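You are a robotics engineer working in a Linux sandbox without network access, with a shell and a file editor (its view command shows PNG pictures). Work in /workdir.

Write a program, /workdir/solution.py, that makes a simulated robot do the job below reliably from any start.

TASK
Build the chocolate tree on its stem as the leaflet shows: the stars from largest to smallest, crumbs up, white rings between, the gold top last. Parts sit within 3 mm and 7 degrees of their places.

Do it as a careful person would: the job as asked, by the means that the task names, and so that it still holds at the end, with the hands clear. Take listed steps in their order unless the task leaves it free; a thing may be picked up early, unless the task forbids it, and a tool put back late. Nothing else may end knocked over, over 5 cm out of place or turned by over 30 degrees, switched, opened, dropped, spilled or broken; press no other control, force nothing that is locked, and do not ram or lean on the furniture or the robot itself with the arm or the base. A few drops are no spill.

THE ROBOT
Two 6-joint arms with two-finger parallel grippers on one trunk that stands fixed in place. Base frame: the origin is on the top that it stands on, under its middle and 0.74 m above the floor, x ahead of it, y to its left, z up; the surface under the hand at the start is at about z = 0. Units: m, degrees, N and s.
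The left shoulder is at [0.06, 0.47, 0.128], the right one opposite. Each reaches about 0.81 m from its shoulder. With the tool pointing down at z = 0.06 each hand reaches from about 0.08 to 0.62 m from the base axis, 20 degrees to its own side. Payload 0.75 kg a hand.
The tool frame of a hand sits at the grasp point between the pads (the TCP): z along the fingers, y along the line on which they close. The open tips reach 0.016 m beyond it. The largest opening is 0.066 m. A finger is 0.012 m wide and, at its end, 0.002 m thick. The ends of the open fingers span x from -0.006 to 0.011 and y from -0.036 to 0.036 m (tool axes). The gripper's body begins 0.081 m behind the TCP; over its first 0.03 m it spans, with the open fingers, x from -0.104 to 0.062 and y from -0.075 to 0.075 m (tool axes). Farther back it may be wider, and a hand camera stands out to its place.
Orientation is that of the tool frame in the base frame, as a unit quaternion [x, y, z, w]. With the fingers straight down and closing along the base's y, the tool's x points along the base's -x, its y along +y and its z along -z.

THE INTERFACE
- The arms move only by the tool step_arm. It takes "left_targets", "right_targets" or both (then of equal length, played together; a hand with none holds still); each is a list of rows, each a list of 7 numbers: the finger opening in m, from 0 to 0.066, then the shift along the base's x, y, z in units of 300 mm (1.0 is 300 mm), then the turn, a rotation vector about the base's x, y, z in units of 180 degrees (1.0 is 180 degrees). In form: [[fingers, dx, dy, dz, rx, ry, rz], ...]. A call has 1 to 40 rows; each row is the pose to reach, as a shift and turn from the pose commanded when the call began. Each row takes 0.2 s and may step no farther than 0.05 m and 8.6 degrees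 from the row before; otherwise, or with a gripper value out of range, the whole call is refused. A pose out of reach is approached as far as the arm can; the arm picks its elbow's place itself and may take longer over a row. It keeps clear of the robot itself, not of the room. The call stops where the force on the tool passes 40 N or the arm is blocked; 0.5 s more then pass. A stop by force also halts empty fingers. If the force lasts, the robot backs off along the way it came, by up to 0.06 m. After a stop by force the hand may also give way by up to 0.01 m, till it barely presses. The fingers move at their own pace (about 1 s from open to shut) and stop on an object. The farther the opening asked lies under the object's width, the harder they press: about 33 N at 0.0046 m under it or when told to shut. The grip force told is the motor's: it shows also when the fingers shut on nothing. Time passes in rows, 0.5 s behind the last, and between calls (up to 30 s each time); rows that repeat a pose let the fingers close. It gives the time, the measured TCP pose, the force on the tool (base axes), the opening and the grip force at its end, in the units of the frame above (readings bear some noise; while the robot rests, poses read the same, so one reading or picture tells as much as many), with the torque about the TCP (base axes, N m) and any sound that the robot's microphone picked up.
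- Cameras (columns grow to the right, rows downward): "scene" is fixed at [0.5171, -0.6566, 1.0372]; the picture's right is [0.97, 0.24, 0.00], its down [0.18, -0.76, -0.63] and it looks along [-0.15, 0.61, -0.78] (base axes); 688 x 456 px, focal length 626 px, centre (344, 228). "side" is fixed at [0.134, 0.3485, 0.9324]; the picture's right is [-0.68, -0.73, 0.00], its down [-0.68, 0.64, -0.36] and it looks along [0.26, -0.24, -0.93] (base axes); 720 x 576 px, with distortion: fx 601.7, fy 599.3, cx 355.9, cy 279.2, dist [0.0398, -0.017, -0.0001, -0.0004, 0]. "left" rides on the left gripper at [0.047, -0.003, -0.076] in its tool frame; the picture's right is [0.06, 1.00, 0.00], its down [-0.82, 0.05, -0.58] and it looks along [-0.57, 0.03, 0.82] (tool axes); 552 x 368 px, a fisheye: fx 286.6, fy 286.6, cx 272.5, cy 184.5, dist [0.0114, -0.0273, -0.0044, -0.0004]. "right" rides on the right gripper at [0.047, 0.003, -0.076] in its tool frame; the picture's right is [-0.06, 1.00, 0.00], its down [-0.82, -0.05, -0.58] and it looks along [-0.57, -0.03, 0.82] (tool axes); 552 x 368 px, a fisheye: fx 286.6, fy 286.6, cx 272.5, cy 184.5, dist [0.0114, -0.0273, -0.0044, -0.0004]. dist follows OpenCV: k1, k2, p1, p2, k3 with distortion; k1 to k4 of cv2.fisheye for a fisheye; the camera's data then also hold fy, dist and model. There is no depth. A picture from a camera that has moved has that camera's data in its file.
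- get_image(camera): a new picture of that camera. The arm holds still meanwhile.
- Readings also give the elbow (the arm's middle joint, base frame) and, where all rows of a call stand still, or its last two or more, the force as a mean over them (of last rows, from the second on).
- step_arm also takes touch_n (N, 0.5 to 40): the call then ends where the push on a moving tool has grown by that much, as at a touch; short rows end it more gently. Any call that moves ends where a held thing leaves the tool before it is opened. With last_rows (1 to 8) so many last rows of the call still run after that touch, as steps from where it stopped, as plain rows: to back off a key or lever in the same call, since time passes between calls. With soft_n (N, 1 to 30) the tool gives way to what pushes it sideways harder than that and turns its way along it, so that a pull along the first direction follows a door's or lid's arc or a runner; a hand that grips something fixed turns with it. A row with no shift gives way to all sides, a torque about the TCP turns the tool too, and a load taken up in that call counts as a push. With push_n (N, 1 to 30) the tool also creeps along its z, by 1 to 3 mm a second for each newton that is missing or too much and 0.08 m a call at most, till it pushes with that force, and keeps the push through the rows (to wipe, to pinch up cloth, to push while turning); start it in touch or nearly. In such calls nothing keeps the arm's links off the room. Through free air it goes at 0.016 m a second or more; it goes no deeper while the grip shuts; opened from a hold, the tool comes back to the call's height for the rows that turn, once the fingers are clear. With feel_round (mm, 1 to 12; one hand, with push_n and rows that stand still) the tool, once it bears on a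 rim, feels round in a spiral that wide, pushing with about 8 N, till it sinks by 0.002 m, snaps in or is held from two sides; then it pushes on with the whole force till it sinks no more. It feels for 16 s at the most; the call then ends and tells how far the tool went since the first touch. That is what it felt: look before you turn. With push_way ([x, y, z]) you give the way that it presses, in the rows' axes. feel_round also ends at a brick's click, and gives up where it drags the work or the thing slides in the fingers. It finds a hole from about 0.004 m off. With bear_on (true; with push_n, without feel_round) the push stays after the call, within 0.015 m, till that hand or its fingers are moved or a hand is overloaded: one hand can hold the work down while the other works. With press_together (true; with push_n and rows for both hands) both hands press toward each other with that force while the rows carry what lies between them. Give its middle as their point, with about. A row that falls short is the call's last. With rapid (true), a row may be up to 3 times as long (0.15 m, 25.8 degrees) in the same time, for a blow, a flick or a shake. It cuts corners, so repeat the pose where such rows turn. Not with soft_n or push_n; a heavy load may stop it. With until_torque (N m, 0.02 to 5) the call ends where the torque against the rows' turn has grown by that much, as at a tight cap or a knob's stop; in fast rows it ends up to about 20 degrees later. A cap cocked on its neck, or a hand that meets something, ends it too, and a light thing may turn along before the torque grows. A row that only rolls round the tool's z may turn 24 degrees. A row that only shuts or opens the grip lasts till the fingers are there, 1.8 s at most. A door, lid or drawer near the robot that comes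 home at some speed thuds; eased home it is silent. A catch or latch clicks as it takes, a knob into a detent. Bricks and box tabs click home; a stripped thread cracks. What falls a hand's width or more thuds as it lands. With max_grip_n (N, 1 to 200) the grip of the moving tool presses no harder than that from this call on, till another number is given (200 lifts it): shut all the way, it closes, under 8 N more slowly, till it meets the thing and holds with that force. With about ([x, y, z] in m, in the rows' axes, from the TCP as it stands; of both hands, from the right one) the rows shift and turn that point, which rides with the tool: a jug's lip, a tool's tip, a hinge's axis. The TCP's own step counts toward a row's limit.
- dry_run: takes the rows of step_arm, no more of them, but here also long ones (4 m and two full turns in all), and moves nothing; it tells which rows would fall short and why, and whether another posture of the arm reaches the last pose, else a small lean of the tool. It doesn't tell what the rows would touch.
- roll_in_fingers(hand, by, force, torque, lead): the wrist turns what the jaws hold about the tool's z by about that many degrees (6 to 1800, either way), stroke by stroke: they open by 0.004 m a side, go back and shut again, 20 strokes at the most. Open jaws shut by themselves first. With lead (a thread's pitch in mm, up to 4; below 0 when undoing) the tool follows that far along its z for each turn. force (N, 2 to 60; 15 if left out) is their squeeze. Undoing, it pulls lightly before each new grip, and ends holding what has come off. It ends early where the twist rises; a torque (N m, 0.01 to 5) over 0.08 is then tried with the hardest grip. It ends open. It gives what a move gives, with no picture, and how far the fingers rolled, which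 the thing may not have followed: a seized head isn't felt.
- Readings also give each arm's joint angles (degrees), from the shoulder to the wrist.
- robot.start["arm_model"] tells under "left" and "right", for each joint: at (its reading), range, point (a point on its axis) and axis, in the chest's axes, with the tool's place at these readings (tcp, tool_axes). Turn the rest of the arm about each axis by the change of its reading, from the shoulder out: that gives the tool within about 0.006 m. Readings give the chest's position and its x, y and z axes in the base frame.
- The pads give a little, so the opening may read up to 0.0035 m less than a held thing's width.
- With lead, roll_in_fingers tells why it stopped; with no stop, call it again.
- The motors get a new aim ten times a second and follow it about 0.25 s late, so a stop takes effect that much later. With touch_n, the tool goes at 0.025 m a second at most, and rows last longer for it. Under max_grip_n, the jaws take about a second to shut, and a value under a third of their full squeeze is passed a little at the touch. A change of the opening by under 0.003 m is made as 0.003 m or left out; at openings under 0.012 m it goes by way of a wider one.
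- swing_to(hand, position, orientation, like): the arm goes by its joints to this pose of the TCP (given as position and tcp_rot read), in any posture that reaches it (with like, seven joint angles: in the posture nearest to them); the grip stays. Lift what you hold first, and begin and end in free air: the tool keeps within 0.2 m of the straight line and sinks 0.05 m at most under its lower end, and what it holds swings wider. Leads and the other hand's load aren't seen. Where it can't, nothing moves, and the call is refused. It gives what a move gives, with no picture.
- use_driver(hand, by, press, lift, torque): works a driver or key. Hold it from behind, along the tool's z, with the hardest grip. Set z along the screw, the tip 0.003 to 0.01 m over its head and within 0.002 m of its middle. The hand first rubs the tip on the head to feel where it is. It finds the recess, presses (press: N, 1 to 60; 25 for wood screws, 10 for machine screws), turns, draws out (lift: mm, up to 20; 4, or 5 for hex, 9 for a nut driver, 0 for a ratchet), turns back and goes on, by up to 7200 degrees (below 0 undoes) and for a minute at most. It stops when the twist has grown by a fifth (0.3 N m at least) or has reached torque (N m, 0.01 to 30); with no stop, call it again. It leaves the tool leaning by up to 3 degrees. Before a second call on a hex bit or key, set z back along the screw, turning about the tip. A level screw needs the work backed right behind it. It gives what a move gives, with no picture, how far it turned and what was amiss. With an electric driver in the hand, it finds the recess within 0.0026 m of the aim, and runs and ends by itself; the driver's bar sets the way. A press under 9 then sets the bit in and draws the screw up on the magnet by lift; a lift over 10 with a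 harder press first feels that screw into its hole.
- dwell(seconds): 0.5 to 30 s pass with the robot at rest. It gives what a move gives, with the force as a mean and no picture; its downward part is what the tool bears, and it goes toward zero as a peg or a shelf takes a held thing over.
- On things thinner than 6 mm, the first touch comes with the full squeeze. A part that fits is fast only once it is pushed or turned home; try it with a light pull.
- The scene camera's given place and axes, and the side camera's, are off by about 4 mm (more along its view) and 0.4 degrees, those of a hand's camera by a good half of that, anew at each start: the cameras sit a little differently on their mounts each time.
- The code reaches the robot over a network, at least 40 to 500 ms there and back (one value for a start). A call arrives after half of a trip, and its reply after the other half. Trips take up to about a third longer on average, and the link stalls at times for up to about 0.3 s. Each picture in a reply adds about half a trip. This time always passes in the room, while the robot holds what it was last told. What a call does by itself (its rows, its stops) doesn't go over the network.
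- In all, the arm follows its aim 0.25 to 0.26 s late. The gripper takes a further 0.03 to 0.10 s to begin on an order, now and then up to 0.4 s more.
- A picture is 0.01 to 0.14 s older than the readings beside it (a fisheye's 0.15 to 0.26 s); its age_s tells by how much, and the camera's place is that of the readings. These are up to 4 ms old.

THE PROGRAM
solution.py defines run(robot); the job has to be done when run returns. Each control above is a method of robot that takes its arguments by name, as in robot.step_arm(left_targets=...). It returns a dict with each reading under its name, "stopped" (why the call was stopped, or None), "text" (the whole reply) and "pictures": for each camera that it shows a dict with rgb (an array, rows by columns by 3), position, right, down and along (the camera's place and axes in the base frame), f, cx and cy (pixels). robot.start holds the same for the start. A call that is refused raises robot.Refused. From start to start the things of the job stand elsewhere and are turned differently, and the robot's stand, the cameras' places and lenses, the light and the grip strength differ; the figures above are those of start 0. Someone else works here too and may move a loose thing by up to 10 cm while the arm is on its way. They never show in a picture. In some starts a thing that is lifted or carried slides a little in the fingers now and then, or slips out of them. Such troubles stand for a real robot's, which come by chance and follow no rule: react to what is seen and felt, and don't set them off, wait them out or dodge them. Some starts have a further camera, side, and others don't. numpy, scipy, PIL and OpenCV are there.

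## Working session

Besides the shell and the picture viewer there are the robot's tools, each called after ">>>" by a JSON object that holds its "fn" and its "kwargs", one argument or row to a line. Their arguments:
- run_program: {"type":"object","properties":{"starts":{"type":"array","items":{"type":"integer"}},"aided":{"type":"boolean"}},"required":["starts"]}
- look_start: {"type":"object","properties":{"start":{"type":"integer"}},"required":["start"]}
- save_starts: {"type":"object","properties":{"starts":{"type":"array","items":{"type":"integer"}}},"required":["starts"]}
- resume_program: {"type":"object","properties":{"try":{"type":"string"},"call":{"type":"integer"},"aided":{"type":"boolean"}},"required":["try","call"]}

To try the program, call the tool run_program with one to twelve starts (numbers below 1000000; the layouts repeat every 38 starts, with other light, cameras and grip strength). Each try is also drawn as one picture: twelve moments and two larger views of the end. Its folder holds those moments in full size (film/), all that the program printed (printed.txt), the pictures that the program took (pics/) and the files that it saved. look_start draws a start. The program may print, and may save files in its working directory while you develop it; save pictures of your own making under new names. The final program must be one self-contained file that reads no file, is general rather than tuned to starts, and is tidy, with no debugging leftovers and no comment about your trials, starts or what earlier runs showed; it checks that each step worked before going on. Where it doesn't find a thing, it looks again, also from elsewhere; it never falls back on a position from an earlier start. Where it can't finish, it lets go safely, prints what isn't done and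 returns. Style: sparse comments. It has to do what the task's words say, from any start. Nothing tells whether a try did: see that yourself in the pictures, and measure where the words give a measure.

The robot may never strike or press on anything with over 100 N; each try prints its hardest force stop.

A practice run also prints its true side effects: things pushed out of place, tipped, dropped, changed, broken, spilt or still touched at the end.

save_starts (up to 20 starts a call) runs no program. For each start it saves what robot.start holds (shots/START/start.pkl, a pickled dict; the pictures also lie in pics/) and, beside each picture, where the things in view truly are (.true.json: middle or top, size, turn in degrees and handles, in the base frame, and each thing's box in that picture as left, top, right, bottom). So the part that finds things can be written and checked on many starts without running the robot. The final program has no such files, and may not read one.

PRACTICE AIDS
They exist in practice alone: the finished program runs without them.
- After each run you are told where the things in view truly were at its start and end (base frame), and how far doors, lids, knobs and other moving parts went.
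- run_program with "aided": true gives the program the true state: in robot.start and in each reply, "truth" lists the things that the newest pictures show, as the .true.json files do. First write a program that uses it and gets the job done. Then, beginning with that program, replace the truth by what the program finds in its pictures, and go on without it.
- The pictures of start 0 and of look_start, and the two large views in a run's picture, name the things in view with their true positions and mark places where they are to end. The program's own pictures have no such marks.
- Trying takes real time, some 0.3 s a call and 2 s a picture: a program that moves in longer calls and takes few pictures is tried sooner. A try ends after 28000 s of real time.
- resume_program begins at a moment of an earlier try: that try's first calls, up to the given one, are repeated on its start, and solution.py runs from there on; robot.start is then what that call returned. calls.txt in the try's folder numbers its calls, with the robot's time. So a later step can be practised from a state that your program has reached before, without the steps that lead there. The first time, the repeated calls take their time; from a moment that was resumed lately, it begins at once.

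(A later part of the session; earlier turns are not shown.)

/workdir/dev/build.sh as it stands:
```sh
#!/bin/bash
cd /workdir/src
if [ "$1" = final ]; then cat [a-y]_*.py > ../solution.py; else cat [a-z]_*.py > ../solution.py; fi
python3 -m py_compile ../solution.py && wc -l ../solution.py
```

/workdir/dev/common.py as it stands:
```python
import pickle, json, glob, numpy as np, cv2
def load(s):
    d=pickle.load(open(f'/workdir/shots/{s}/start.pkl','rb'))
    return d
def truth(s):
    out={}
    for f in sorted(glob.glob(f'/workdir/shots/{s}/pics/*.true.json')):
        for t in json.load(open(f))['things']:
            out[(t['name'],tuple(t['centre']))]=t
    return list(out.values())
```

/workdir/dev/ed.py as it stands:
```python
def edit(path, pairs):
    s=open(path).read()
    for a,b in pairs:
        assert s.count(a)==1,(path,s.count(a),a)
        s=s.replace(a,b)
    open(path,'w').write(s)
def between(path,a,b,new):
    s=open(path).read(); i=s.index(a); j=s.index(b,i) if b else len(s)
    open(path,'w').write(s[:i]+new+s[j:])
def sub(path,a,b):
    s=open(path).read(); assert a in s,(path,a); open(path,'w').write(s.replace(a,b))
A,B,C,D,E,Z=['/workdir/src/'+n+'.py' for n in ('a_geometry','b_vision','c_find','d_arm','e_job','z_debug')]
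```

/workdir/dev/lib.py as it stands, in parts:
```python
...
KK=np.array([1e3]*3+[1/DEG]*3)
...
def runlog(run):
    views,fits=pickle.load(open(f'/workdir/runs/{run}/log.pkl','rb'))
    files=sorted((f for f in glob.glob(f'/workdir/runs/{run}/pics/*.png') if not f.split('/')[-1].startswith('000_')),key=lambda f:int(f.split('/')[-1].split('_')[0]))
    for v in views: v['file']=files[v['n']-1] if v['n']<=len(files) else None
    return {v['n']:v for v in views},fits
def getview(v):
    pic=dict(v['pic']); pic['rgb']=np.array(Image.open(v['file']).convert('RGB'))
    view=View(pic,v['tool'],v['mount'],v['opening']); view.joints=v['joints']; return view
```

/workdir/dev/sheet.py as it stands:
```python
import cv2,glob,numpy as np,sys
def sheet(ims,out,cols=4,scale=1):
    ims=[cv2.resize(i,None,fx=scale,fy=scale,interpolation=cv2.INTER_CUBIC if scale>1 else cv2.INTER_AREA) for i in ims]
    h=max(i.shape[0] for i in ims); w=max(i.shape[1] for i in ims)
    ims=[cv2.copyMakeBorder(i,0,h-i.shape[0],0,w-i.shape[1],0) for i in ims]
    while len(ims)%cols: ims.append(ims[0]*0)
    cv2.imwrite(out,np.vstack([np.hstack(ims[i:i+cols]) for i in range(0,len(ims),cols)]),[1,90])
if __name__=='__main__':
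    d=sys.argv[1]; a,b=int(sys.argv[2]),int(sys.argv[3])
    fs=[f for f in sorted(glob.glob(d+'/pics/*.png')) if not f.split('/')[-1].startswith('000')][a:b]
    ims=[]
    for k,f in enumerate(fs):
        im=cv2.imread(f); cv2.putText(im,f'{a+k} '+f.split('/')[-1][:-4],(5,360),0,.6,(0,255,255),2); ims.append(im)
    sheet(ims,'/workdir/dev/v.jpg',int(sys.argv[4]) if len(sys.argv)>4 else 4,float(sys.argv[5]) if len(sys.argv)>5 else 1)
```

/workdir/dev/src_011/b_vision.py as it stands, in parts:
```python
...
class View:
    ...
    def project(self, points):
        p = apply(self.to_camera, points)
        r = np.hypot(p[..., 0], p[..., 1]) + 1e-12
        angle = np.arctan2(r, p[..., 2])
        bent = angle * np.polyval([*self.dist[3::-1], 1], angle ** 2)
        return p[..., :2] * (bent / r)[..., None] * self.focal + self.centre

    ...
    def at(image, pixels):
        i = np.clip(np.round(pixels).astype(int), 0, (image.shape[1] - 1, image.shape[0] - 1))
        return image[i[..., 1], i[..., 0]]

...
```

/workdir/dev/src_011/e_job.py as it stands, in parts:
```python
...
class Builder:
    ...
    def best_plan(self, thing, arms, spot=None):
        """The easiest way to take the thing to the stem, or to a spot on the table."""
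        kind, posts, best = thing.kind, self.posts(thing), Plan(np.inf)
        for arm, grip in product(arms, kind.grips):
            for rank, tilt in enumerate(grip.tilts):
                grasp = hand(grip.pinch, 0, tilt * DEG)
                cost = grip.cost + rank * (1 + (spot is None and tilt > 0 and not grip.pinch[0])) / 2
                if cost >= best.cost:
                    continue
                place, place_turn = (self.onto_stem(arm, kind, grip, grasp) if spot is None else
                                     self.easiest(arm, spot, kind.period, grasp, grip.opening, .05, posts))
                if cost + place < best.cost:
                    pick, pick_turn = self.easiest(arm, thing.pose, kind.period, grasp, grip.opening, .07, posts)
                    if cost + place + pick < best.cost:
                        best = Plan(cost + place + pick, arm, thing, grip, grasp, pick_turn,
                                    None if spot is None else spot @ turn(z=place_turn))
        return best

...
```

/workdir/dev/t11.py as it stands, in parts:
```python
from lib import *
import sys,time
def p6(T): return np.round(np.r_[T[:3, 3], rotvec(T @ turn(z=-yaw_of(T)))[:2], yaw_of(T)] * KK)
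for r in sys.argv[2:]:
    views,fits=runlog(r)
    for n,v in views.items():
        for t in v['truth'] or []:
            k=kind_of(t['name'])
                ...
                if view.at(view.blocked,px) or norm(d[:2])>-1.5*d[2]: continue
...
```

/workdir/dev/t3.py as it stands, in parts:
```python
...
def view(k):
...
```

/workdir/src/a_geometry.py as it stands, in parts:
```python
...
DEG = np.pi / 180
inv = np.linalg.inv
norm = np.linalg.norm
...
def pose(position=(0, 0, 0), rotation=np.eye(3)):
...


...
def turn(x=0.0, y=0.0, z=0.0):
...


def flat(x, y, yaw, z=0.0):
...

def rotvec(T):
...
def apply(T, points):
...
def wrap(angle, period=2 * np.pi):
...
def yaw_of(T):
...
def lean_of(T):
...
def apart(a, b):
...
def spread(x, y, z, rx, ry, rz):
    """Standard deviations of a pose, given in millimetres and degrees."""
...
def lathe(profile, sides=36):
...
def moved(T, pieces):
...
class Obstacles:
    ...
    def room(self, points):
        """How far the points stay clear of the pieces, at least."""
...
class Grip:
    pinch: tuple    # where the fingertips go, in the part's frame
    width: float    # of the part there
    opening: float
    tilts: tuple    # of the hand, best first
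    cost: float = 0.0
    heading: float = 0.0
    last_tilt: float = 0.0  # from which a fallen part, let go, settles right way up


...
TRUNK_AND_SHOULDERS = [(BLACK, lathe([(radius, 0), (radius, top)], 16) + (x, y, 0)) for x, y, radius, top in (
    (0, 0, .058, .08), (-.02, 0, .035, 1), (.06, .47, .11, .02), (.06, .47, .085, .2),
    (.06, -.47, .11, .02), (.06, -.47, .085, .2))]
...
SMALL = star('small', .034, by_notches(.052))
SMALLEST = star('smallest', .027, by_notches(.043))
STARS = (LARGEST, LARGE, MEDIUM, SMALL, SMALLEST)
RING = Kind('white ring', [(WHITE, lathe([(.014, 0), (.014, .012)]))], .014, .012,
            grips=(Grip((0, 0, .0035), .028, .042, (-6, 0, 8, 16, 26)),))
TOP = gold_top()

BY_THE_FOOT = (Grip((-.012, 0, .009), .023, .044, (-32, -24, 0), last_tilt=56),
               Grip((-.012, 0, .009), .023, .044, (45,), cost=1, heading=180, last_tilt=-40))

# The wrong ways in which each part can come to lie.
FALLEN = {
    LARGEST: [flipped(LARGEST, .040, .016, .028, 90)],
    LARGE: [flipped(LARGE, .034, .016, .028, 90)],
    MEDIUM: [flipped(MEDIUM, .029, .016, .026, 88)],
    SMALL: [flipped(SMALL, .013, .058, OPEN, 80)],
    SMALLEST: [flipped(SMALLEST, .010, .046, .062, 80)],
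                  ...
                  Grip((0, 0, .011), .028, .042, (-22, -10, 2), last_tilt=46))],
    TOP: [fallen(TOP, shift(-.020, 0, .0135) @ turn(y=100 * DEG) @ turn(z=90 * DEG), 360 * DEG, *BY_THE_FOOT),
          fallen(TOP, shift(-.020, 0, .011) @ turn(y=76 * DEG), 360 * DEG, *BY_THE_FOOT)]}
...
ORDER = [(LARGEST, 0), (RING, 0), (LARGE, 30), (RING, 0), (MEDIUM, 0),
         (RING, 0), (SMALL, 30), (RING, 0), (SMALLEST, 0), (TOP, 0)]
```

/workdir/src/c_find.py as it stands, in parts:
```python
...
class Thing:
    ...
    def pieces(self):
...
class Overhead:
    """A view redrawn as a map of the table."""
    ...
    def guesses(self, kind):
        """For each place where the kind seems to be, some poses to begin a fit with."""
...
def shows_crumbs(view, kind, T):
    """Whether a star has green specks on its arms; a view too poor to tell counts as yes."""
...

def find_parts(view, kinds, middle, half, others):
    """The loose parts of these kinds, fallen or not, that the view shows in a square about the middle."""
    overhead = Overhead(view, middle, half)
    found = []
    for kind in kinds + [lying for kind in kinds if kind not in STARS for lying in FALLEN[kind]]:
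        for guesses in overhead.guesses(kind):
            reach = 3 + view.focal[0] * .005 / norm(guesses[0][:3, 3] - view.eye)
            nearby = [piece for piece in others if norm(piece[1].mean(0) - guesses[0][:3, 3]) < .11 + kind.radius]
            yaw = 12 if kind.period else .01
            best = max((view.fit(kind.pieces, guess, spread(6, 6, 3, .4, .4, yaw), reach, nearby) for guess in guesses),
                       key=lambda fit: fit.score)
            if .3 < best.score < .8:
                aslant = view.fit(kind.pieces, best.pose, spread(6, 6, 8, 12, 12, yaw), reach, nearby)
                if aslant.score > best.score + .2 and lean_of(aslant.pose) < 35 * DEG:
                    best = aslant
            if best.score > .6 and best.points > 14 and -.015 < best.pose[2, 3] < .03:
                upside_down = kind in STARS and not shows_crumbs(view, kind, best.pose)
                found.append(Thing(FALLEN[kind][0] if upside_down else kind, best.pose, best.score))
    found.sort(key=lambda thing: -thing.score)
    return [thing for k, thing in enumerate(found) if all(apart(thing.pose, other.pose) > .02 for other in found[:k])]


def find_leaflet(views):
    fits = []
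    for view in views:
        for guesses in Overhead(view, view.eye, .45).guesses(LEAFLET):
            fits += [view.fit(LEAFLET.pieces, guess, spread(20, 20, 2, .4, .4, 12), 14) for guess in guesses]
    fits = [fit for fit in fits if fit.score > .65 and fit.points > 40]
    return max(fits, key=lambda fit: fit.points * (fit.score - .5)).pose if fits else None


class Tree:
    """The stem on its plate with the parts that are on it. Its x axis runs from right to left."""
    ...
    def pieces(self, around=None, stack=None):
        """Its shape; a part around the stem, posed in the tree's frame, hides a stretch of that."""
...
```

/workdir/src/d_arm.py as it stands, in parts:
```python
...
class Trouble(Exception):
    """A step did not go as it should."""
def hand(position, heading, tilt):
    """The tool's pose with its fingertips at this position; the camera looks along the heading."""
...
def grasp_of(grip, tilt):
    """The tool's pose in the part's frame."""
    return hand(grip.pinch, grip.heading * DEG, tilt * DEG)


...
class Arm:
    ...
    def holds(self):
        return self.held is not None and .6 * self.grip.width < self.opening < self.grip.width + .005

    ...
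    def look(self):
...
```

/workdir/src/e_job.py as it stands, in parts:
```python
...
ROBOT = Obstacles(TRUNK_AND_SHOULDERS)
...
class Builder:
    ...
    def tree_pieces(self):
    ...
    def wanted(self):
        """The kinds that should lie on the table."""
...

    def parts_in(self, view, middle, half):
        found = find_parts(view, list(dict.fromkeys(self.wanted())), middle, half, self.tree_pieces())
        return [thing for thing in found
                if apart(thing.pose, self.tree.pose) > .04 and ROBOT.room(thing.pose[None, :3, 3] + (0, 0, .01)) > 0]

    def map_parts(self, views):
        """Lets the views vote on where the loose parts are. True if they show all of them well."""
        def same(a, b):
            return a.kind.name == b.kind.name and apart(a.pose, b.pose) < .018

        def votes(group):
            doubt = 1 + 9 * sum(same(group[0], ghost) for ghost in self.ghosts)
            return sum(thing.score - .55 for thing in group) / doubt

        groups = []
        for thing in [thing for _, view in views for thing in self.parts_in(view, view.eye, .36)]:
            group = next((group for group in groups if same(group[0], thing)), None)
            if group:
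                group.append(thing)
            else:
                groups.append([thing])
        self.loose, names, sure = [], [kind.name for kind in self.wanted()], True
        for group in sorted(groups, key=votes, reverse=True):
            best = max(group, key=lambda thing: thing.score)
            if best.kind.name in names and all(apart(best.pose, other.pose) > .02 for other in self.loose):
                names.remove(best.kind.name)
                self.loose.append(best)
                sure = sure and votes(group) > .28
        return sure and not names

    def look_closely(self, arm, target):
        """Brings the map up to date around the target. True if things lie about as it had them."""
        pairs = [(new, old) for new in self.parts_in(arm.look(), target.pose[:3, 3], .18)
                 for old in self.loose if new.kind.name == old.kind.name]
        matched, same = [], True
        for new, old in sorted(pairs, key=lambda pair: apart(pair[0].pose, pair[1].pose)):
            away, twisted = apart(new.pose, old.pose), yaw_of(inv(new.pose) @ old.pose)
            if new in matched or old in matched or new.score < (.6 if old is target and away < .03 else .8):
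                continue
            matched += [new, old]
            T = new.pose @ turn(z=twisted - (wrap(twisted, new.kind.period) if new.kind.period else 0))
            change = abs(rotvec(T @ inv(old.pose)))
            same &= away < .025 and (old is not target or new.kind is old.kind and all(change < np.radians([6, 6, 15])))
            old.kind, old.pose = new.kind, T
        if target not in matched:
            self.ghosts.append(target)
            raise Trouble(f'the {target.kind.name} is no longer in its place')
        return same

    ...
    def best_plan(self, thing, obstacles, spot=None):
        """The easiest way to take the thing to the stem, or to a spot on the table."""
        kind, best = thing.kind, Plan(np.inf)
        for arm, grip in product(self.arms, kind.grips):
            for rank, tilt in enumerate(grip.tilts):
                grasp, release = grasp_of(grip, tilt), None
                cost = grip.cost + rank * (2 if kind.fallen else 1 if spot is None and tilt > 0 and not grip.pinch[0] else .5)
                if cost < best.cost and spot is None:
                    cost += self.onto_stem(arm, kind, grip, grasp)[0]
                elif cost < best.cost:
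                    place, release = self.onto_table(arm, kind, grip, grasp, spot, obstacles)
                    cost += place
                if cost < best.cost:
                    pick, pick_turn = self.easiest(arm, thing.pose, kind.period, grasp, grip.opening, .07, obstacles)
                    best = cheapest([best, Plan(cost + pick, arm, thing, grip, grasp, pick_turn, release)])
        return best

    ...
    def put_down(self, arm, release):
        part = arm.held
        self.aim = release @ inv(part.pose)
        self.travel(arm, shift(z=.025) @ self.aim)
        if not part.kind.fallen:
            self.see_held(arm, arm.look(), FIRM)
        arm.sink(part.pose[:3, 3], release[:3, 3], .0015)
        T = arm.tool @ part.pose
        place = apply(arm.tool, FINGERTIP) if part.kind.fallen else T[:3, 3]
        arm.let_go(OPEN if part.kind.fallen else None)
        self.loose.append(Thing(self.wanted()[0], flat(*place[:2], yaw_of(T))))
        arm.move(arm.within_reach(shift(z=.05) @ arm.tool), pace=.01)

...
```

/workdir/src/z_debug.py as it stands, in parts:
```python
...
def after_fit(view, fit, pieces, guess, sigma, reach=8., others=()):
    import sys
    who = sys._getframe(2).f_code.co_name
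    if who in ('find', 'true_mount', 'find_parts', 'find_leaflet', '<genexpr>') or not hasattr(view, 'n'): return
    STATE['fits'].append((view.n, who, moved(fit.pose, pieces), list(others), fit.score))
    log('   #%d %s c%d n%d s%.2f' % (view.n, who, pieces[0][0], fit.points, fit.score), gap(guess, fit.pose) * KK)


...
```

```bash
cd /workdir/dev; cat > e2.py <<'EOF'
from ed import *
edit(A,[('''BY_THE_FOOT = (Grip((-.012, 0, .009), .023, .044, (-32, -24, 0), last_tilt=56),
               Grip((-.012, 0, .009), .023, .044, (45,), cost=1, heading=180, last_tilt=-40))
''','''BY_THE_FOOT = Grip((-.012, 0, .009), .023, .044, (-32, -24, 0), last_tilt=56)
'''),("    heading: float = 0.0\n","")])
sub(A,"*BY_THE_FOOT","BY_THE_FOOT")
edit(D,[("hand(grip.pinch, grip.heading * DEG, tilt * DEG)","hand(grip.pinch, 0, tilt * DEG)"),
("self.grip.width + .005","self.grip.width + .008")])
between(C,"def find_parts(","def find_leaflet(",'''def shows_hole(view, T):
    hole, face = (view.at(view.rgb[..., 0], view.project(apply(T, lathe([(radius, RING.height)], 12))))
                  for radius in (.003, .0095))
    return np.median(hole) < .75 * np.median(face)


def fit_part(view, kind, guesses, others):
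    """The part, as it lies, that best fits one of the guessed poses; or None."""
    place, yaw = guesses[0][:3, 3], 12 if kind.period else .01
    reach = 3 + view.focal[0] * .005 / norm(place - view.eye)
    others = [piece for piece in others if norm(piece[1].mean(0) - place) < .11 + kind.radius]
    fits = [view.fit(kind.pieces, guess, spread(6, 6, 3, .4, .4, yaw), reach, others) for guess in guesses]
    fit = max(fits, key=lambda other: other.score)
    if kind in STARS and .3 < fit.score < .8:
        aslant = view.fit(kind.pieces, fit.pose, spread(6, 6, 8, 12, 12, yaw), reach, others)
        if aslant.score > fit.score + .2 and lean_of(aslant.pose) < 35 * DEG:
            fit = aslant
    if fit.score <= .6 or fit.points < 15 or not -.015 < fit.pose[2, 3] < .03:
        return None
    if kind is RING and not shows_hole(view, fit.pose):
        return None
    if kind in STARS and not shows_crumbs(view, kind, fit.pose):
        return Thing(FALLEN[kind][0], fit.pose, fit.score)
    return Thing(kind, fit.pose, fit.score - .04 * kind.fallen)


def find_parts(view, kinds, middle, half, others, expected=None):
    """The loose parts of these kinds, fallen or not, that the view shows in a square about the middle."""
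    overhead = Overhead(view, middle, half)
    found = []
    for kind in kinds + [lying for kind in kinds if kind not in STARS for lying in FALLEN[kind]]:
        places = overhead.guesses(kind)
        if expected and (expected.kind is kind or kind in STARS and expected.kind.name == kind.name):
            places.append([expected.pose])
        found += filter(None, (fit_part(view, kind, guesses, others) for guesses in places))
    found.sort(key=lambda thing: (thing.kind in FALLEN[RING], -thing.score))
    return [thing for k, thing in enumerate(found) if all(apart(thing.pose, other.pose) > .02 for other in found[:k])]


''')
edit(E,[('''    def parts_in(self, view, middle, half):
        found = find_parts(view, list(dict.fromkeys(self.wanted())), middle, half, self.tree_pieces())''',
'''    def parts_in(self, view, middle, half, expected=None):
        found = find_parts(view, list(dict.fromkeys(self.wanted())), middle, half, self.tree_pieces(), expected)'''),
('''            best = max(group, key=lambda thing: thing.score)
''','''            best = max(group, key=lambda thing: (votes([t for t in group if t.kind is thing.kind]), thing.score))
'''),
("self.parts_in(arm.look(), target.pose[:3, 3], .18)","self.parts_in(arm.look(), target.pose[:3, 3], .18, target)"),
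('''            away, twisted = apart(new.pose, old.pose), yaw_of(inv(new.pose) @ old.pose)
''','''            away, twisted = apart(new.pose, old.pose), yaw_of(inv(new.pose) @ old.pose)
'''),
('''            T = new.pose @ turn(z=twisted - (wrap(twisted, new.kind.period) if new.kind.period else 0))
            change = abs(rotvec(T @ inv(old.pose)))
            same &= away < .025 and (old is not target or new.kind is old.kind and all(change < np.radians([6, 6, 15])))
            old.kind, old.pose = new.kind, T
''','''            turned = wrap(twisted, new.kind.period) if new.kind.period else 0
            same &= away < .025 and (old is not target or new.kind is old.kind and abs(turned) < 15 * DEG)
            old.kind, old.pose = new.kind, new.pose @ turn(z=twisted - turned)
'''),
('''        T = arm.tool @ part.pose
        place =''','''        T = arm.tool @ part.pose
        if T[2, 3] > release[2, 3] + .012:
            raise Trouble(f'the {part.kind.name} does not get down to the table')
        place ='''),
('''            for rank, tilt in enumerate(grip.tilts):
                grasp = grasp_of(grip, tilt)
                if lowest''','''            for rank, tilt in enumerate((*grip.tilts, 30)):
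                grasp = grasp_of(grip, tilt)
                if lowest'''),
])
sub(Z,"'find_parts',","'fit_part', '<listcomp>',")
EOF
python3 e2.py; ./build.sh; cat > t15.py <<'EOF'
from lib import *
def p6(T): return np.round(np.r_[T[:3, 3], rotvec(T @ turn(z=-yaw_of(T)))[:2], yaw_of(T)] * KK)
views,fits=runlog('013_start24')
for n in (133,150,167,184,185):
    v=views[n]; view=getview(v); tree=Tree(); tree.pose=v['tree']; kinds={k.name:k for k,_ in ORDER}; tree.stack=[Thing(kinds[a],b) for a,b in v['stack']]
    others=moved(tree.pose,tree.pieces())
    print(n,[(t.kind.name,t.kind.fallen,round(t.score,2),p6(t.pose)) for t in find_parts(view,[SMALL,RING,SMALLEST,TOP],np.array([.281,.203]),.18,others,Thing(SMALL,flat(.285,.2016,13*DEG)))])
views,fits=runlog('013_start22')
for n in range(110,123):
    v=views[n]; view=getview(v); tree=Tree(); tree.pose=v['tree']; kinds={k.name:k for k,_ in ORDER}; tree.stack=[Thing(kinds[a],b) for a,b in v['stack']]
    others=moved(tree.pose,tree.pieces())
    print(n,[(t.kind.name,t.kind.fallen,round(t.score,2),p6(t.pose)) for t in find_parts(view,[SMALL,RING,SMALLEST,TOP],np.array([.29,-.1]),.18,others)])
EOF
python3 t15.py;  python3 t11.py ring 012_start3 012_start14 | grep -v True; python3 t11.py top 012_start3 012_start14 013_start19 013_start20| grep -v True
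```

```text
1603 ../solution.py
133 [('small star', False, 0.79, array([281., 201.,   7., -14.,  -6.,  10.]))]
150 [('small star', False, 0.81, array([281., 202.,   8., -11.,  -4.,  11.]))]
167 [('small star', False, 0.75, array([281., 201.,   7., -13.,  -6.,  11.]))]
184 [('small star', False, 0.85, array([281., 201.,   8., -13.,  -6.,  11.]))]
185 [('small star', False, 0.79, array([282., 201.,   7., -13.,  -5.,  11.]))]
110 [('white ring', False, 0.95, array([289., -66.,   2.,   0.,   0.,   0.])), ('white ring', False, 0.8, array([ 301., -129.,   -1.,    0.,   -0.,    0.]))]
111 [('white ring', False, 0.73, array([290., -64.,  -1.,   0.,   0.,  -0.]))]
112 [('white ring', False, 0.93, array([290., -66.,   1.,   0.,  -0.,   0.]))]
113 [('white ring', False, 0.75, array([290., -64.,  -1.,   0.,   0.,  -0.]))]
114 [('white ring', False, 0.91, array([290., -65.,   1.,  -0.,  -0.,  -0.]))]
115 [('white ring', False, 0.74, array([290., -64.,  -1.,   0.,   0.,  -0.]))]
116 [('white ring', False, 0.91, array([290., -65.,   1.,   0.,  -0.,   0.]))]
117 [('white ring', False, 0.81, array([291., -65.,  -1.,   0.,   0.,  -0.])), ('smallest star', False, 0.6, array([ 447., -128.,   -0.,    6.,   15.,   58.]))]
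118 [('white ring', False, 0.96, array([ 305., -129.,    3.,   -0.,   -0.,   -0.])), ('white ring', False, 0.88, array([293., -65.,   4.,   0.,   0.,  -0.]))]
119 [('white ring', False, 0.93, array([289., -66.,   1.,   0.,  -0.,   0.])), ('white ring', False, 0.79, array([ 301., -128.,   -2.,    0.,   -0.,    0.]))]
120 [('white ring', False, 0.78, array([291., -64.,  -1.,   0.,  -0.,  -0.]))]
121 [('white ring', False, 0.93, array([290., -65.,   1.,  -0.,  -0.,   0.]))]
122 [('white ring', False, 0.78, array([290., -64.,  -1.,   0.,  -0.,   0.]))]
012_start14 138 d654 a56 -81.0 76 [] 0.0s
```

```bash
cd /workdir/dev; cat > e3.py <<'EOF'
from ed import *
edit(E,[('''        return [thing for thing in found
                if apart(thing.pose, self.tree.pose) > .04 and ROBOT.room(thing.pose[None, :3, 3] + (0, 0, .01)) > 0]
''','''        fixed = Obstacles(TRUNK_AND_SHOULDERS + self.leaflet)
        return [thing for thing in found
                if apart(thing.pose, self.tree.pose) > .04 and fixed.room(thing.pose[None, :3, 3] + (0, 0, .02)) > 0]
''')])
EOF
python3 e3.py; ./build.sh; cat yaws.py; mkdir -p src_014; cp ../src/* src_014/
```

```text
1604 ../solution.py
from lib import *
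import sys
for r in sys.argv[1:]:
    print('==',r); views,fits=runlog(r); last={}; stem=None
    for n,v in views.items():
        tr=v['truth'] or []
        for t in tr:
            if 'stem' in t['name']:
                c=np.array(t['centre'][:2])*1e3
                if stem is None or norm(c-stem[0])>1.5 or abs(t['yaw']-stem[1])>1.5 or t['tilt']>0:
                    print(f"  #{n} c{v['call']} {v['arm']} held {v['held'] and v['held'][0]} z{v['tool'][2,3]*1e3:.0f} STEM",c,t['yaw'],t['tilt']); stem=(c,t['yaw'])
        for t in tr:
            k=kind_of(t['name'])
            if k in STARS+(TOP,) and stem and norm(np.array(t['centre'][:2])*1e3-stem[0])<5 and not (v['held'] and v['held'][0]==k.name):
                e=wrap(t['yaw']-stem[1]-dict(ORDER)[k],k.period/DEG)
                if abs(e-last.get(k,0))>1.5: print(f"  #{n} c{v['call']} {v['arm']} held {v['held'] and v['held'][0]} z{v['tool'][2,3]*1e3:.0f}",k.name,'%.0f'%e,t['tilt']); last[k]=e
```

>>> {"fn": "run_program", "kwargs": {
  "starts": [19,20,21,27,28,29,30,31,32,33,34,35],
  "aided": true
}}

```text
start 19: the program ran to its end; ended at 1213 s after 474 calls; force stops 0; side effects: none; picture: runs/014_start19/film.png
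truly, at the start (base frame, m): chocolate tree stem middle [0.209, 0.0, 0.073], turned -84.0 degrees; largest chocolate star middle [0.259, 0.154, 0.006], turned -87.0 degrees; white chocolate ring middle [0.355, 0.064, 0.006], turned -77.0 degrees; large chocolate star middle [0.234, -0.184, 0.006], turned 150.0 degrees; white chocolate ring middle [0.419, -0.055, 0.006], turned -77.0 degrees; medium chocolate star middle [0.091, 0.247, 0.006], turned -88.0 degrees; white chocolate ring middle [0.397, 0.166, 0.006], turned -80.0 degrees; small chocolate star middle [0.247, -0.343, 0.006], turned 171.0 degrees; white chocolate ring middle [0.406, -0.146, 0.006], turned -100.0 degrees; smallest chocolate star middle [0.291, 0.312, 0.006], turned -27.0 degrees; gold tree top middle [0.337, -0.281, 0.026], turned -79.0 degrees; tree leaflet middle [0.583, -0.123, 0.133], turned -81.0 degrees
truly, at the end (base frame, m): chocolate tree stem middle [0.151, 0.01, 0.073], turned -86.0 degrees; largest chocolate star middle [0.144, -0.177, 0.011], turned -149.0 degrees; white chocolate ring middle [0.355, 0.064, 0.006], turned -77.0 degrees; large chocolate star middle [0.234, -0.184, 0.006], turned 149.0 degrees; white chocolate ring middle [0.419, -0.055, 0.006], turned -77.0 degrees; medium chocolate star middle [0.091, 0.247, 0.006], turned -88.0 degrees; white chocolate ring middle [0.397, 0.166, 0.006], turned -80.0 degrees; small chocolate star middle [0.247, -0.343, 0.006], turned 171.0 degrees; white chocolate ring middle [0.406, -0.146, 0.006], turned -100.0 degrees; smallest chocolate star middle [0.291, 0.312, 0.006], turned -27.0 degrees; gold tree top middle [0.337, -0.281, 0.026], turned -79.0 degrees
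Not on the stem: largest star, white ring, large star, white ring, medium star, white ring, small star, white ring, smallest star, gold top (the stem is no longer in its place).
stack 0 t 1212.7 troubles ['the largest star is no longer in its place', 'the stem is no longer in its place', 'the stem is no longer in its place', 'the stem is no longer in its place', 'the stem is no longer in its place', 'the stem is no longer in its place', 'the stem is no longer in its place', 'the stem is no longer in its place', 'the stem is no longer in its place', 'the stem is no longer in its place', 'the stem is no longer in its place', 'the stem is no longer in its place']

start 20: the program ran to its end; ended at 1094 s after 548 calls; force stops 0; side effects: none; picture: runs/014_start20/film.png
truly, at the start (base frame, m): chocolate tree stem middle [0.273, 0.132, 0.073], turned -94.0 degrees; largest chocolate star middle [0.28, 0.293, 0.006], turned -109.0 degrees; white chocolate ring middle [0.38, 0.187, 0.006], turned -58.0 degrees; large chocolate star middle [0.168, -0.025, 0.006], turned -109.0 degrees; white chocolate ring middle [0.421, 0.013, 0.006], turned -92.0 degrees; medium chocolate star middle [0.215, 0.456, 0.006], turned -67.0 degrees; white chocolate ring middle [0.437, 0.314, 0.006], turned -63.0 degrees; small chocolate star middle [0.303, -0.054, 0.006], turned -51.0 degrees; white chocolate ring middle [0.418, -0.052, 0.006], turned -73.0 degrees; smallest chocolate star middle [0.351, 0.441, 0.006], turned -23.0 degrees; gold tree top middle [0.266, -0.16, 0.026], turned 47.0 degrees; tree leaflet middle [0.603, 0.19, 0.133], turned -86.0 degrees
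truly, at the end (base frame, m): chocolate tree stem middle [0.28, 0.122, 0.073], turned -95.0 degrees; largest chocolate star middle [0.28, 0.121, 0.036], turned -96.0 degrees; white chocolate ring middle [0.28, 0.121, 0.047], turned -96.0 degrees; large chocolate star middle [0.28, 0.121, 0.059], turned -126.0 degrees; white chocolate ring middle [0.28, 0.122, 0.093], turned -87.0 degrees; medium chocolate star middle [0.28, 0.122, 0.081], turned -92.0 degrees; white chocolate ring middle [0.28, 0.121, 0.07], turned -36.0 degrees; small chocolate star middle [0.28, 0.122, 0.104], turned 56.0 degrees; white chocolate ring middle [0.28, 0.121, 0.116], turned -9.0 degrees; smallest chocolate star middle [0.28, 0.121, 0.127], turned -35.0 degrees; gold tree top middle [0.28, 0.122, 0.158], turned 85.0 degrees
stack 10 t 1094.2 troubles ['the large star is no longer in its place']

start 21: the program ran to its end; ended at 1081 s after 544 calls; force stops 0; side effects: none; picture: runs/014_start21/film.png
truly, at the start (base frame, m): chocolate tree stem middle [0.33, 0.09, 0.073], turned -88.0 degrees; largest chocolate star middle [0.267, 0.259, 0.006], turned -88.0 degrees; white chocolate ring middle [0.381, 0.211, 0.006], turned -171.0 degrees; large chocolate star middle [0.195, -0.058, 0.006], turned -75.0 degrees; white chocolate ring middle [0.3, -0.141, 0.006], turned 166.0 degrees; medium chocolate star middle [0.214, 0.425, 0.006], turned -66.0 degrees; white chocolate ring middle [0.448, 0.29, 0.006], turned -72.0 degrees; small chocolate star middle [0.31, -0.216, 0.006], turned -83.0 degrees; white chocolate ring middle [0.366, -0.102, 0.006], turned -110.0 degrees; smallest chocolate star middle [0.418, 0.398, 0.006], turned -66.0 degrees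; gold tree top middle [0.491, -0.205, 0.026], turned -17.0 degrees; tree leaflet middle [0.607, 0.087, 0.133], turned -82.0 degrees
truly, at the end (base frame, m): chocolate tree stem middle [0.33, 0.09, 0.073], turned -88.0 degrees; largest chocolate star middle [0.33, 0.09, 0.036], turned -88.0 degrees; white chocolate ring middle [0.33, 0.09, 0.047], turned 176.0 degrees; large chocolate star middle [0.329, 0.091, 0.059], turned -58.0 degrees; white chocolate ring middle [0.33, 0.09, 0.093], turned -163.0 degrees; medium chocolate star middle [0.329, 0.091, 0.081], turned -89.0 degrees; white chocolate ring middle [0.33, 0.09, 0.07], turned 40.0 degrees; small chocolate star middle [0.329, 0.091, 0.104], turned 2.0 degrees; white chocolate ring middle [0.329, 0.09, 0.116], turned -58.0 degrees; smallest chocolate star middle [0.329, 0.091, 0.127], turned -88.0 degrees; gold tree top middle [0.329, 0.091, 0.158], turned 92.0 degrees
stack 10 t 1081.2 troubles None

start 27: the program ran to its end; ended at 1017 s after 495 calls; force stops 0; side effects: none; picture: runs/014_start27/film.png
truly, at the start (base frame, m): chocolate tree stem middle [0.327, 0.084, 0.073], turned 77.0 degrees; largest chocolate star middle [0.253, 0.247, 0.006], turned -78.0 degrees; white chocolate ring middle [0.355, 0.228, 0.006], turned -84.0 degrees; large chocolate star middle [0.156, -0.032, 0.006], turned -78.0 degrees; white chocolate ring middle [0.329, -0.074, 0.006], turned -105.0 degrees; medium chocolate star middle [0.26, 0.435, 0.006], turned -35.0 degrees; white chocolate ring middle [0.503, 0.248, 0.006], turned -67.0 degrees; small chocolate star middle [0.266, -0.213, 0.006], turned -26.0 degrees; white chocolate ring middle [0.393, -0.091, 0.006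], turned -126.0 degrees; smallest chocolate star middle [0.48, 0.379, 0.006], turned -134.0 degrees; gold tree top middle [0.254, -0.093, 0.026], turned -106.0 degrees; tree leaflet middle [0.595, -0.046, 0.133], turned -72.0 degrees
truly, at the end (base frame, m): chocolate tree stem middle [0.327, 0.084, 0.073], turned 77.0 degrees; largest chocolate star middle [0.327, 0.085, 0.036], turned -103.0 degrees; white chocolate ring middle [0.327, 0.084, 0.047], turned -107.0 degrees; large chocolate star middle [0.327, 0.085, 0.059], turned -13.0 degrees; white chocolate ring middle [0.327, 0.084, 0.093], turned -78.0 degrees; medium chocolate star middle [0.327, 0.085, 0.081], turned -43.0 degrees; small chocolate star middle [0.327, 0.085, 0.104], turned -72.0 degrees; white chocolate ring middle [0.327, 0.085, 0.116], turned -88.0 degrees; smallest chocolate star middle [0.327, 0.085, 0.127], turned -163.0 degrees; gold tree top middle [0.327, 0.084, 0.158], turned -101.0 degrees
stack 10 t 1016.7 troubles None

start 28: the program ran to its end; ended at 1276 s after 640 calls; force stops 0; side effects: none; picture: runs/014_start28/film.png
truly, at the start (base frame, m): chocolate tree stem middle [0.332, 0.092, 0.073], turned -87.0 degrees; largest chocolate star middle [0.165, 0.183, 0.006], turned -93.0 degrees; white chocolate ring middle [0.268, 0.219, 0.006], turned -56.0 degrees; large chocolate star middle [0.143, -0.011, 0.006], turned -113.0 degrees; white chocolate ring middle [0.4, -0.031, 0.006], turned 148.0 degrees; medium chocolate star middle [0.152, 0.341, 0.006], turned -27.0 degrees; white chocolate ring middle [0.399, 0.282, 0.006], turned -42.0 degrees; small chocolate star middle [0.305, -0.153, 0.006], turned 95.0 degrees; white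 chocolate ring middle [0.347, -0.021, 0.006], turned -106.0 degrees; smallest chocolate star middle [0.392, 0.433, 0.006], turned -27.0 degrees; gold tree top middle [0.411, -0.207, 0.026], turned -62.0 degrees; tree leaflet middle [0.602, 0.084, 0.133], turned -73.0 degrees
truly, at the end (base frame, m): chocolate tree stem middle [0.336, 0.084, 0.073], turned -87.0 degrees; largest chocolate star middle [0.336, 0.084, 0.036], turned -87.0 degrees; white chocolate ring middle [0.336, 0.084, 0.047], turned -62.0 degrees; large chocolate star middle [0.336, 0.084, 0.059], turned -57.0 degrees; white chocolate ring middle [0.336, 0.084, 0.116], turned -99.0 degrees; medium chocolate star middle [0.336, 0.084, 0.081], turned -27.0 degrees; white chocolate ring middle [0.336, 0.084, 0.07], turned -27.0 degrees; small chocolate star middle [0.336, 0.084, 0.104], turned -177.0 degrees; white chocolate ring middle [0.336, 0.084, 0.093], turned -113.0 degrees; smallest chocolate star middle [0.337, 0.084, 0.127], turned -27.0 degrees; gold tree top middle [0.336, 0.084, 0.158], turned -87.0 degrees
stack 10 t 1275.8 troubles ['the largest star is no longer in its place', 'the stem is no longer in its place']

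start 29: the program ran to its end; ended at 1065 s after 512 calls; force stops 0; side effects: none; picture: runs/014_start29/film.png
truly, at the start (base frame, m): chocolate tree stem middle [0.28, 0.12, 0.073], turned -93.0 degrees; largest chocolate star middle [0.219, 0.295, 0.006], turned -113.0 degrees; white chocolate ring middle [0.431, 0.229, 0.006], turned -121.0 degrees; large chocolate star middle [0.143, 0.031, 0.006], turned -92.0 degrees; white chocolate ring middle [0.426, 0.076, 0.006], turned -54.0 degrees; medium chocolate star middle [0.225, 0.489, 0.006], turned -68.0 degrees; white chocolate ring middle [0.34, 0.316, 0.006], turned -74.0 degrees; small chocolate star middle [0.099, -0.16, 0.006], turned -34.0 degrees; white chocolate ring middle [0.361, -0.066, 0.006], turned -111.0 degrees; smallest chocolate star middle [0.425, 0.449, 0.006], turned -171.0 degrees; gold tree top middle [0.24, -0.129, 0.026], turned -87.0 degrees; tree leaflet middle [0.606, 0.259, 0.133], turned -88.0 degrees; pie dish middle [0.56, -0.38, 0.023], turned -90.0 degrees
truly, at the end (base frame, m): chocolate tree stem middle [0.28, 0.119, 0.073], turned -93.0 degrees; largest chocolate star middle [0.28, 0.12, 0.036], turned -152.0 degrees; white chocolate ring middle [0.28, 0.119, 0.093], turned -113.0 degrees; large chocolate star middle [0.28, 0.12, 0.059], turned -63.0 degrees; white chocolate ring middle [0.28, 0.119, 0.07], turned -46.0 degrees; medium chocolate star middle [0.28, 0.12, 0.081], turned -97.0 degrees; white chocolate ring middle [0.28, 0.119, 0.047], turned -96.0 degrees; small chocolate star middle [0.28, 0.12, 0.104], turned -3.0 degrees; white chocolate ring middle [0.28, 0.119, 0.116], turned -102.0 degrees; smallest chocolate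 star middle [0.28, 0.12, 0.127], turned 87.0 degrees; gold tree top middle [0.28, 0.12, 0.158], turned -93.0 degrees; pie dish middle [0.56, -0.38, 0.023], turned -90.0 degrees; tree leaflet middle [0.606, 0.259, 0.133], turned -88.0 degrees
stack 10 t 1064.8 troubles ['the white ring is no longer in its place']

start 30: the program ran to its end; ended at 936 s after 463 calls; force stops 0; side effects: none; picture: runs/014_start30/film.png
truly, at the start (base frame, m): chocolate tree stem middle [0.226, 0.04, 0.073], turned -87.0 degrees; largest chocolate star middle [0.155, 0.201, 0.006], turned 15.0 degrees; white chocolate ring middle [0.309, 0.152, 0.006], turned -150.0 degrees; large chocolate star middle [0.173, -0.109, 0.006], turned 178.0 degrees; white chocolate ring middle [0.352, 0.031, 0.006], turned 127.0 degrees; medium chocolate star middle [0.19, 0.34, 0.006], turned 163.0 degrees; white chocolate ring middle [0.311, 0.226, 0.006], turned -98.0 degrees; small chocolate star middle [0.13, -0.221, 0.006], turned 113.0 degrees; white chocolate ring middle [0.228, -0.206, 0.006], turned -120.0 degrees; smallest chocolate star middle [0.299, 0.314, 0.006], turned 85.0 degrees; gold tree top middle [0.248, -0.307, 0.026], turned 139.0 degrees; tree leaflet middle [0.489, 0.045, 0.133], turned -88.0 degrees
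truly, at the end (base frame, m): chocolate tree stem middle [0.226, 0.039, 0.073], turned -87.0 degrees; largest chocolate star middle [0.226, 0.039, 0.036], turned -26.0 degrees; white chocolate ring middle [0.226, 0.039, 0.07], turned -136.0 degrees; large chocolate star middle [0.226, 0.039, 0.059], turned -177.0 degrees; white chocolate ring middle [0.226, 0.038, 0.116], turned -160.0 degrees; medium chocolate star middle [0.226, 0.039, 0.081], turned 32.0 degrees; white chocolate ring middle [0.226, 0.039, 0.047], turned -106.0 degrees; small chocolate star middle [0.226, 0.039, 0.104], turned -118.0 degrees; white chocolate ring middle [0.226, 0.039, 0.093], turned 152.0 degrees; smallest chocolate star middle [0.226, 0.039, 0.127], turned -26.0 degrees; gold tree top middle [0.226, 0.039, 0.158], turned -88.0 degrees; pie dish middle [0.51, -0.48, 0.023], turned -90.0 degrees; cereal bowl middle [0.56, 0.56, 0.034], turned -90.0 degrees
stack 10 t 936.4 troubles None

start 31: the program ran to its end; ended at 1104 s after 494 calls; force stops 0; side effects: none; picture: runs/014_start31/film.png
truly, at the start (base frame, m): chocolate tree stem middle [0.293, 0.041, 0.073], turned -82.0 degrees; largest chocolate star middle [0.136, 0.135, 0.006], turned -84.0 degrees; white chocolate ring middle [0.32, 0.159, 0.006], turned 145.0 degrees; large chocolate star middle [0.224, -0.111, 0.006], turned -97.0 degrees; white chocolate ring middle [0.364, -0.089, 0.006], turned -124.0 degrees; medium chocolate star middle [0.11, 0.32, 0.006], turned -89.0 degrees; white chocolate ring middle [0.285, 0.267, 0.006], turned -91.0 degrees; small chocolate star middle [0.143, -0.26, 0.006], turned -18.0 degrees; white chocolate ring middle [0.309, -0.1, 0.006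], turned 68.0 degrees; smallest chocolate star middle [0.304, 0.335, 0.006], turned -9.0 degrees; gold tree top middle [0.231, -0.264, 0.026], turned -103.0 degrees; tree leaflet middle [0.531, -0.035, 0.133], turned -85.0 degrees
truly, at the end (base frame, m): chocolate tree stem middle [0.296, 0.039, 0.073], turned -82.0 degrees; largest chocolate star middle [0.296, 0.039, 0.036], turned -141.0 degrees; white chocolate ring middle [0.296, 0.039, 0.07], turned 142.0 degrees; large chocolate star middle [0.296, 0.039, 0.059], turned -111.0 degrees; white chocolate ring middle [0.296, 0.039, 0.116], turned -127.0 degrees; medium chocolate star middle [0.296, 0.039, 0.081], turned -86.0 degrees; white chocolate ring middle [0.296, 0.039, 0.047], turned -81.0 degrees; small chocolate star middle [0.296, 0.038, 0.104], turned 7.0 degrees; white chocolate ring middle [0.296, 0.038, 0.093], turned 85.0 degrees; smallest chocolate star middle [0.296, 0.039, 0.127], turned -22.0 degrees; gold tree top middle [0.296, 0.039, 0.158], turned -80.0 degrees; pie dish middle [0.56, -0.48, 0.023], turned -90.0 degrees
stack 10 t 1104.0 troubles None

start 32: the program ran to its end; ended at 956 s after 471 calls; force stops 0; side effects: none; picture: runs/014_start32/film.png
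truly, at the start (base frame, m): chocolate tree stem middle [0.234, 0.02, 0.073], turned -90.0 degrees; largest chocolate star middle [0.206, 0.176, 0.006], turned -103.0 degrees; white chocolate ring middle [0.362, 0.126, 0.006], turned -84.0 degrees; large chocolate star middle [0.214, -0.133, 0.006], turned -46.0 degrees; white chocolate ring middle [0.372, -0.097, 0.006], turned -61.0 degrees; medium chocolate star middle [0.153, 0.322, 0.006], turned -46.0 degrees; white chocolate ring middle [0.36, 0.205, 0.006], turned -92.0 degrees; small chocolate star middle [0.241, -0.279, 0.006], turned 164.0 degrees; white chocolate ring middle [0.312, -0.141, 0.006], turned -94.0 degrees; smallest chocolate star middle [0.306, 0.325, 0.006], turned -50.0 degrees; gold tree top middle [0.353, -0.237, 0.026], turned -56.0 degrees; tree leaflet middle [0.548, 0.001, 0.133], turned -95.0 degrees
truly, at the end (base frame, m): chocolate tree stem middle [0.235, 0.02, 0.073], turned -90.0 degrees; largest chocolate star middle [0.235, 0.02, 0.036], turned -150.0 degrees; white chocolate ring middle [0.235, 0.02, 0.07], turned -113.0 degrees; large chocolate star middle [0.235, 0.02, 0.059], turned -60.0 degrees; white chocolate ring middle [0.235, 0.02, 0.116], turned 125.0 degrees; medium chocolate star middle [0.235, 0.02, 0.081], turned 29.0 degrees; white chocolate ring middle [0.235, 0.02, 0.047], turned -120.0 degrees; small chocolate star middle [0.235, 0.021, 0.104], turned -180.0 degrees; white chocolate ring middle [0.235, 0.02, 0.093], turned -103.0 degrees; smallest chocolate star middle [0.235, 0.02, 0.127], turned -90.0 degrees; gold tree top middle [0.235, 0.02, 0.158], turned -88.0 degrees; pie dish middle [0.56, -0.48, 0.023], turned -90.0 degrees
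stack 10 t 955.9 troubles ['the white ring is no longer in its place']

start 33: the program ran to its end; ended at 923 s after 459 calls; force stops 0; side effects: none; picture: runs/014_start33/film.png
truly, at the start (base frame, m): chocolate tree stem middle [0.221, 0.082, 0.073], turned -101.0 degrees; largest chocolate star middle [0.234, 0.247, 0.006], turned -90.0 degrees; white chocolate ring middle [0.375, 0.103, 0.006], turned 171.0 degrees; large chocolate star middle [0.175, -0.078, 0.006], turned -81.0 degrees; white chocolate ring middle [0.373, 0.034, 0.006], turned -64.0 degrees; medium chocolate star middle [0.227, 0.398, 0.006], turned -76.0 degrees; white chocolate ring middle [0.436, 0.236, 0.006], turned -73.0 degrees; small chocolate star middle [0.234, -0.242, 0.006], turned -45.0 degrees; white chocolate ring middle [0.418, -0.097, 0.006], turned -118.0 degrees; smallest chocolate star middle [0.413, 0.33, 0.006], turned 18.0 degrees; gold tree top middle [0.385, -0.178, 0.026], turned -99.0 degrees; tree leaflet middle [0.595, 0.116, 0.133], turned -92.0 degrees; pie dish middle [0.56, -0.43, 0.023], turned -90.0 degrees
truly, at the end (base frame, m): chocolate tree stem middle [0.22, 0.082, 0.073], turned -101.0 degrees; largest chocolate star middle [0.22, 0.083, 0.036], turned -102.0 degrees; white chocolate ring middle [0.22, 0.082, 0.047], turned 163.0 degrees; large chocolate star middle [0.22, 0.083, 0.059], turned -71.0 degrees; white chocolate ring middle [0.22, 0.082, 0.07], turned -85.0 degrees; medium chocolate star middle [0.22, 0.083, 0.081], turned -101.0 degrees; white chocolate ring middle [0.22, 0.082, 0.093], turned -54.0 degrees; small chocolate star middle [0.22, 0.082, 0.104], turned -12.0 degrees; white chocolate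 ring middle [0.22, 0.082, 0.116], turned -80.0 degrees; smallest chocolate star middle [0.22, 0.082, 0.127], turned 19.0 degrees; gold tree top middle [0.22, 0.082, 0.158], turned -102.0 degrees; pie dish middle [0.56, -0.43, 0.023], turned -90.0 degrees
stack 10 t 922.9 troubles None

start 34: the program ran to its end; ended at 1017 s after 443 calls; force stops 0; side effects: none; picture: runs/014_start34/film.png
truly, at the start (base frame, m): chocolate tree stem middle [0.259, 0.024, 0.073], turned -91.0 degrees; largest chocolate star middle [0.186, 0.186, 0.006], turned -107.0 degrees; white chocolate ring middle [0.37, 0.165, 0.006], turned -65.0 degrees; large chocolate star middle [0.286, -0.109, 0.006], turned -92.0 degrees; white chocolate ring middle [0.392, -0.018, 0.006], turned 161.0 degrees; medium chocolate star middle [0.215, 0.377, 0.006], turned -41.0 degrees; white chocolate ring middle [0.408, 0.255, 0.006], turned -116.0 degrees; small chocolate star middle [0.286, -0.299, 0.006], turned -24.0 degrees; white chocolate ring middle [0.306, -0.21, 0.006], turned -122.0 degrees; smallest chocolate star middle [0.322, 0.245, 0.006], turned -60.0 degrees; gold tree top middle [0.391, -0.245, 0.026], turned -143.0 degrees; tree leaflet middle [0.585, 0.124, 0.133], turned -103.0 degrees
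truly, at the end (base frame, m): chocolate tree stem middle [0.26, 0.024, 0.073], turned -91.0 degrees; largest chocolate star middle [0.26, 0.024, 0.036], turned -151.0 degrees; white chocolate ring middle [0.26, 0.024, 0.047], turned -94.0 degrees; large chocolate star middle [0.259, 0.024, 0.059], turned -61.0 degrees; white chocolate ring middle [0.26, 0.023, 0.116], turned 154.0 degrees; medium chocolate star middle [0.26, 0.024, 0.081], turned 148.0 degrees; white chocolate ring middle [0.26, 0.024, 0.07], turned -146.0 degrees; small chocolate star middle [0.26, 0.023, 0.104], turned 119.0 degrees; white chocolate ring middle [0.26, 0.024, 0.093], turned -134.0 degrees; smallest chocolate star middle [0.259, 0.024, 0.127], turned -91.0 degrees; gold tree top middle [0.26, 0.024, 0.158], turned -91.0 degrees
stack 10 t 1016.6 troubles None

start 35: the program ran to its end; ended at 876 s after 432 calls; force stops 0; side effects: none; picture: runs/014_start35/film.png
truly, at the start (base frame, m): chocolate tree stem middle [0.127, -0.023, 0.073], turned -93.0 degrees; largest chocolate star middle [0.109, 0.142, 0.006], turned -154.0 degrees; white chocolate ring middle [0.246, 0.006, 0.006], turned -119.0 degrees; large chocolate star middle [0.123, -0.181, 0.006], turned -83.0 degrees; white chocolate ring middle [0.237, -0.14, 0.006], turned -100.0 degrees; medium chocolate star middle [0.114, 0.302, 0.006], turned -50.0 degrees; white chocolate ring middle [0.245, 0.064, 0.006], turned -114.0 degrees; small chocolate star middle [0.123, -0.333, 0.006], turned -25.0 degrees; white chocolate ring middle [0.288, -0.145, 0.006], turned -161.0 degrees; smallest chocolate star middle [0.22, 0.282, 0.006], turned -42.0 degrees; gold tree top middle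 [0.305, -0.232, 0.026], turned -32.0 degrees; tree leaflet middle [0.41, 0.125, 0.133], turned -94.0 degrees; pie dish middle [0.46, -0.53, 0.023], turned -90.0 degrees
truly, at the end (base frame, m): chocolate tree stem middle [0.127, -0.025, 0.073], turned -93.0 degrees; largest chocolate star middle [0.127, -0.025, 0.036], turned -153.0 degrees; white chocolate ring middle [0.127, -0.025, 0.047], turned -108.0 degrees; large chocolate star middle [0.127, -0.026, 0.059], turned -123.0 degrees; white chocolate ring middle [0.127, -0.026, 0.093], turned -13.0 degrees; medium chocolate star middle [0.127, -0.026, 0.081], turned 27.0 degrees; white chocolate ring middle [0.127, -0.026, 0.07], turned -63.0 degrees; small chocolate star middle [0.127, -0.025, 0.104], turned -63.0 degrees; white chocolate ring middle [0.127, -0.025, 0.116], turned -174.0 degrees; smallest chocolate star middle [0.127, -0.025, 0.127], turned -33.0 degrees; gold tree top middle [0.127, -0.026, 0.158], turned 86.0 degrees; cereal bowl middle [0.51, 0.51, 0.034], turned -90.0 degrees; pie dish middle [0.46, -0.53, 0.023], turned -90.0 degrees; tree leaflet middle [0.41, 0.125, 0.133], turned -94.0 degrees
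stack 10 t 875.6 troubles None
```

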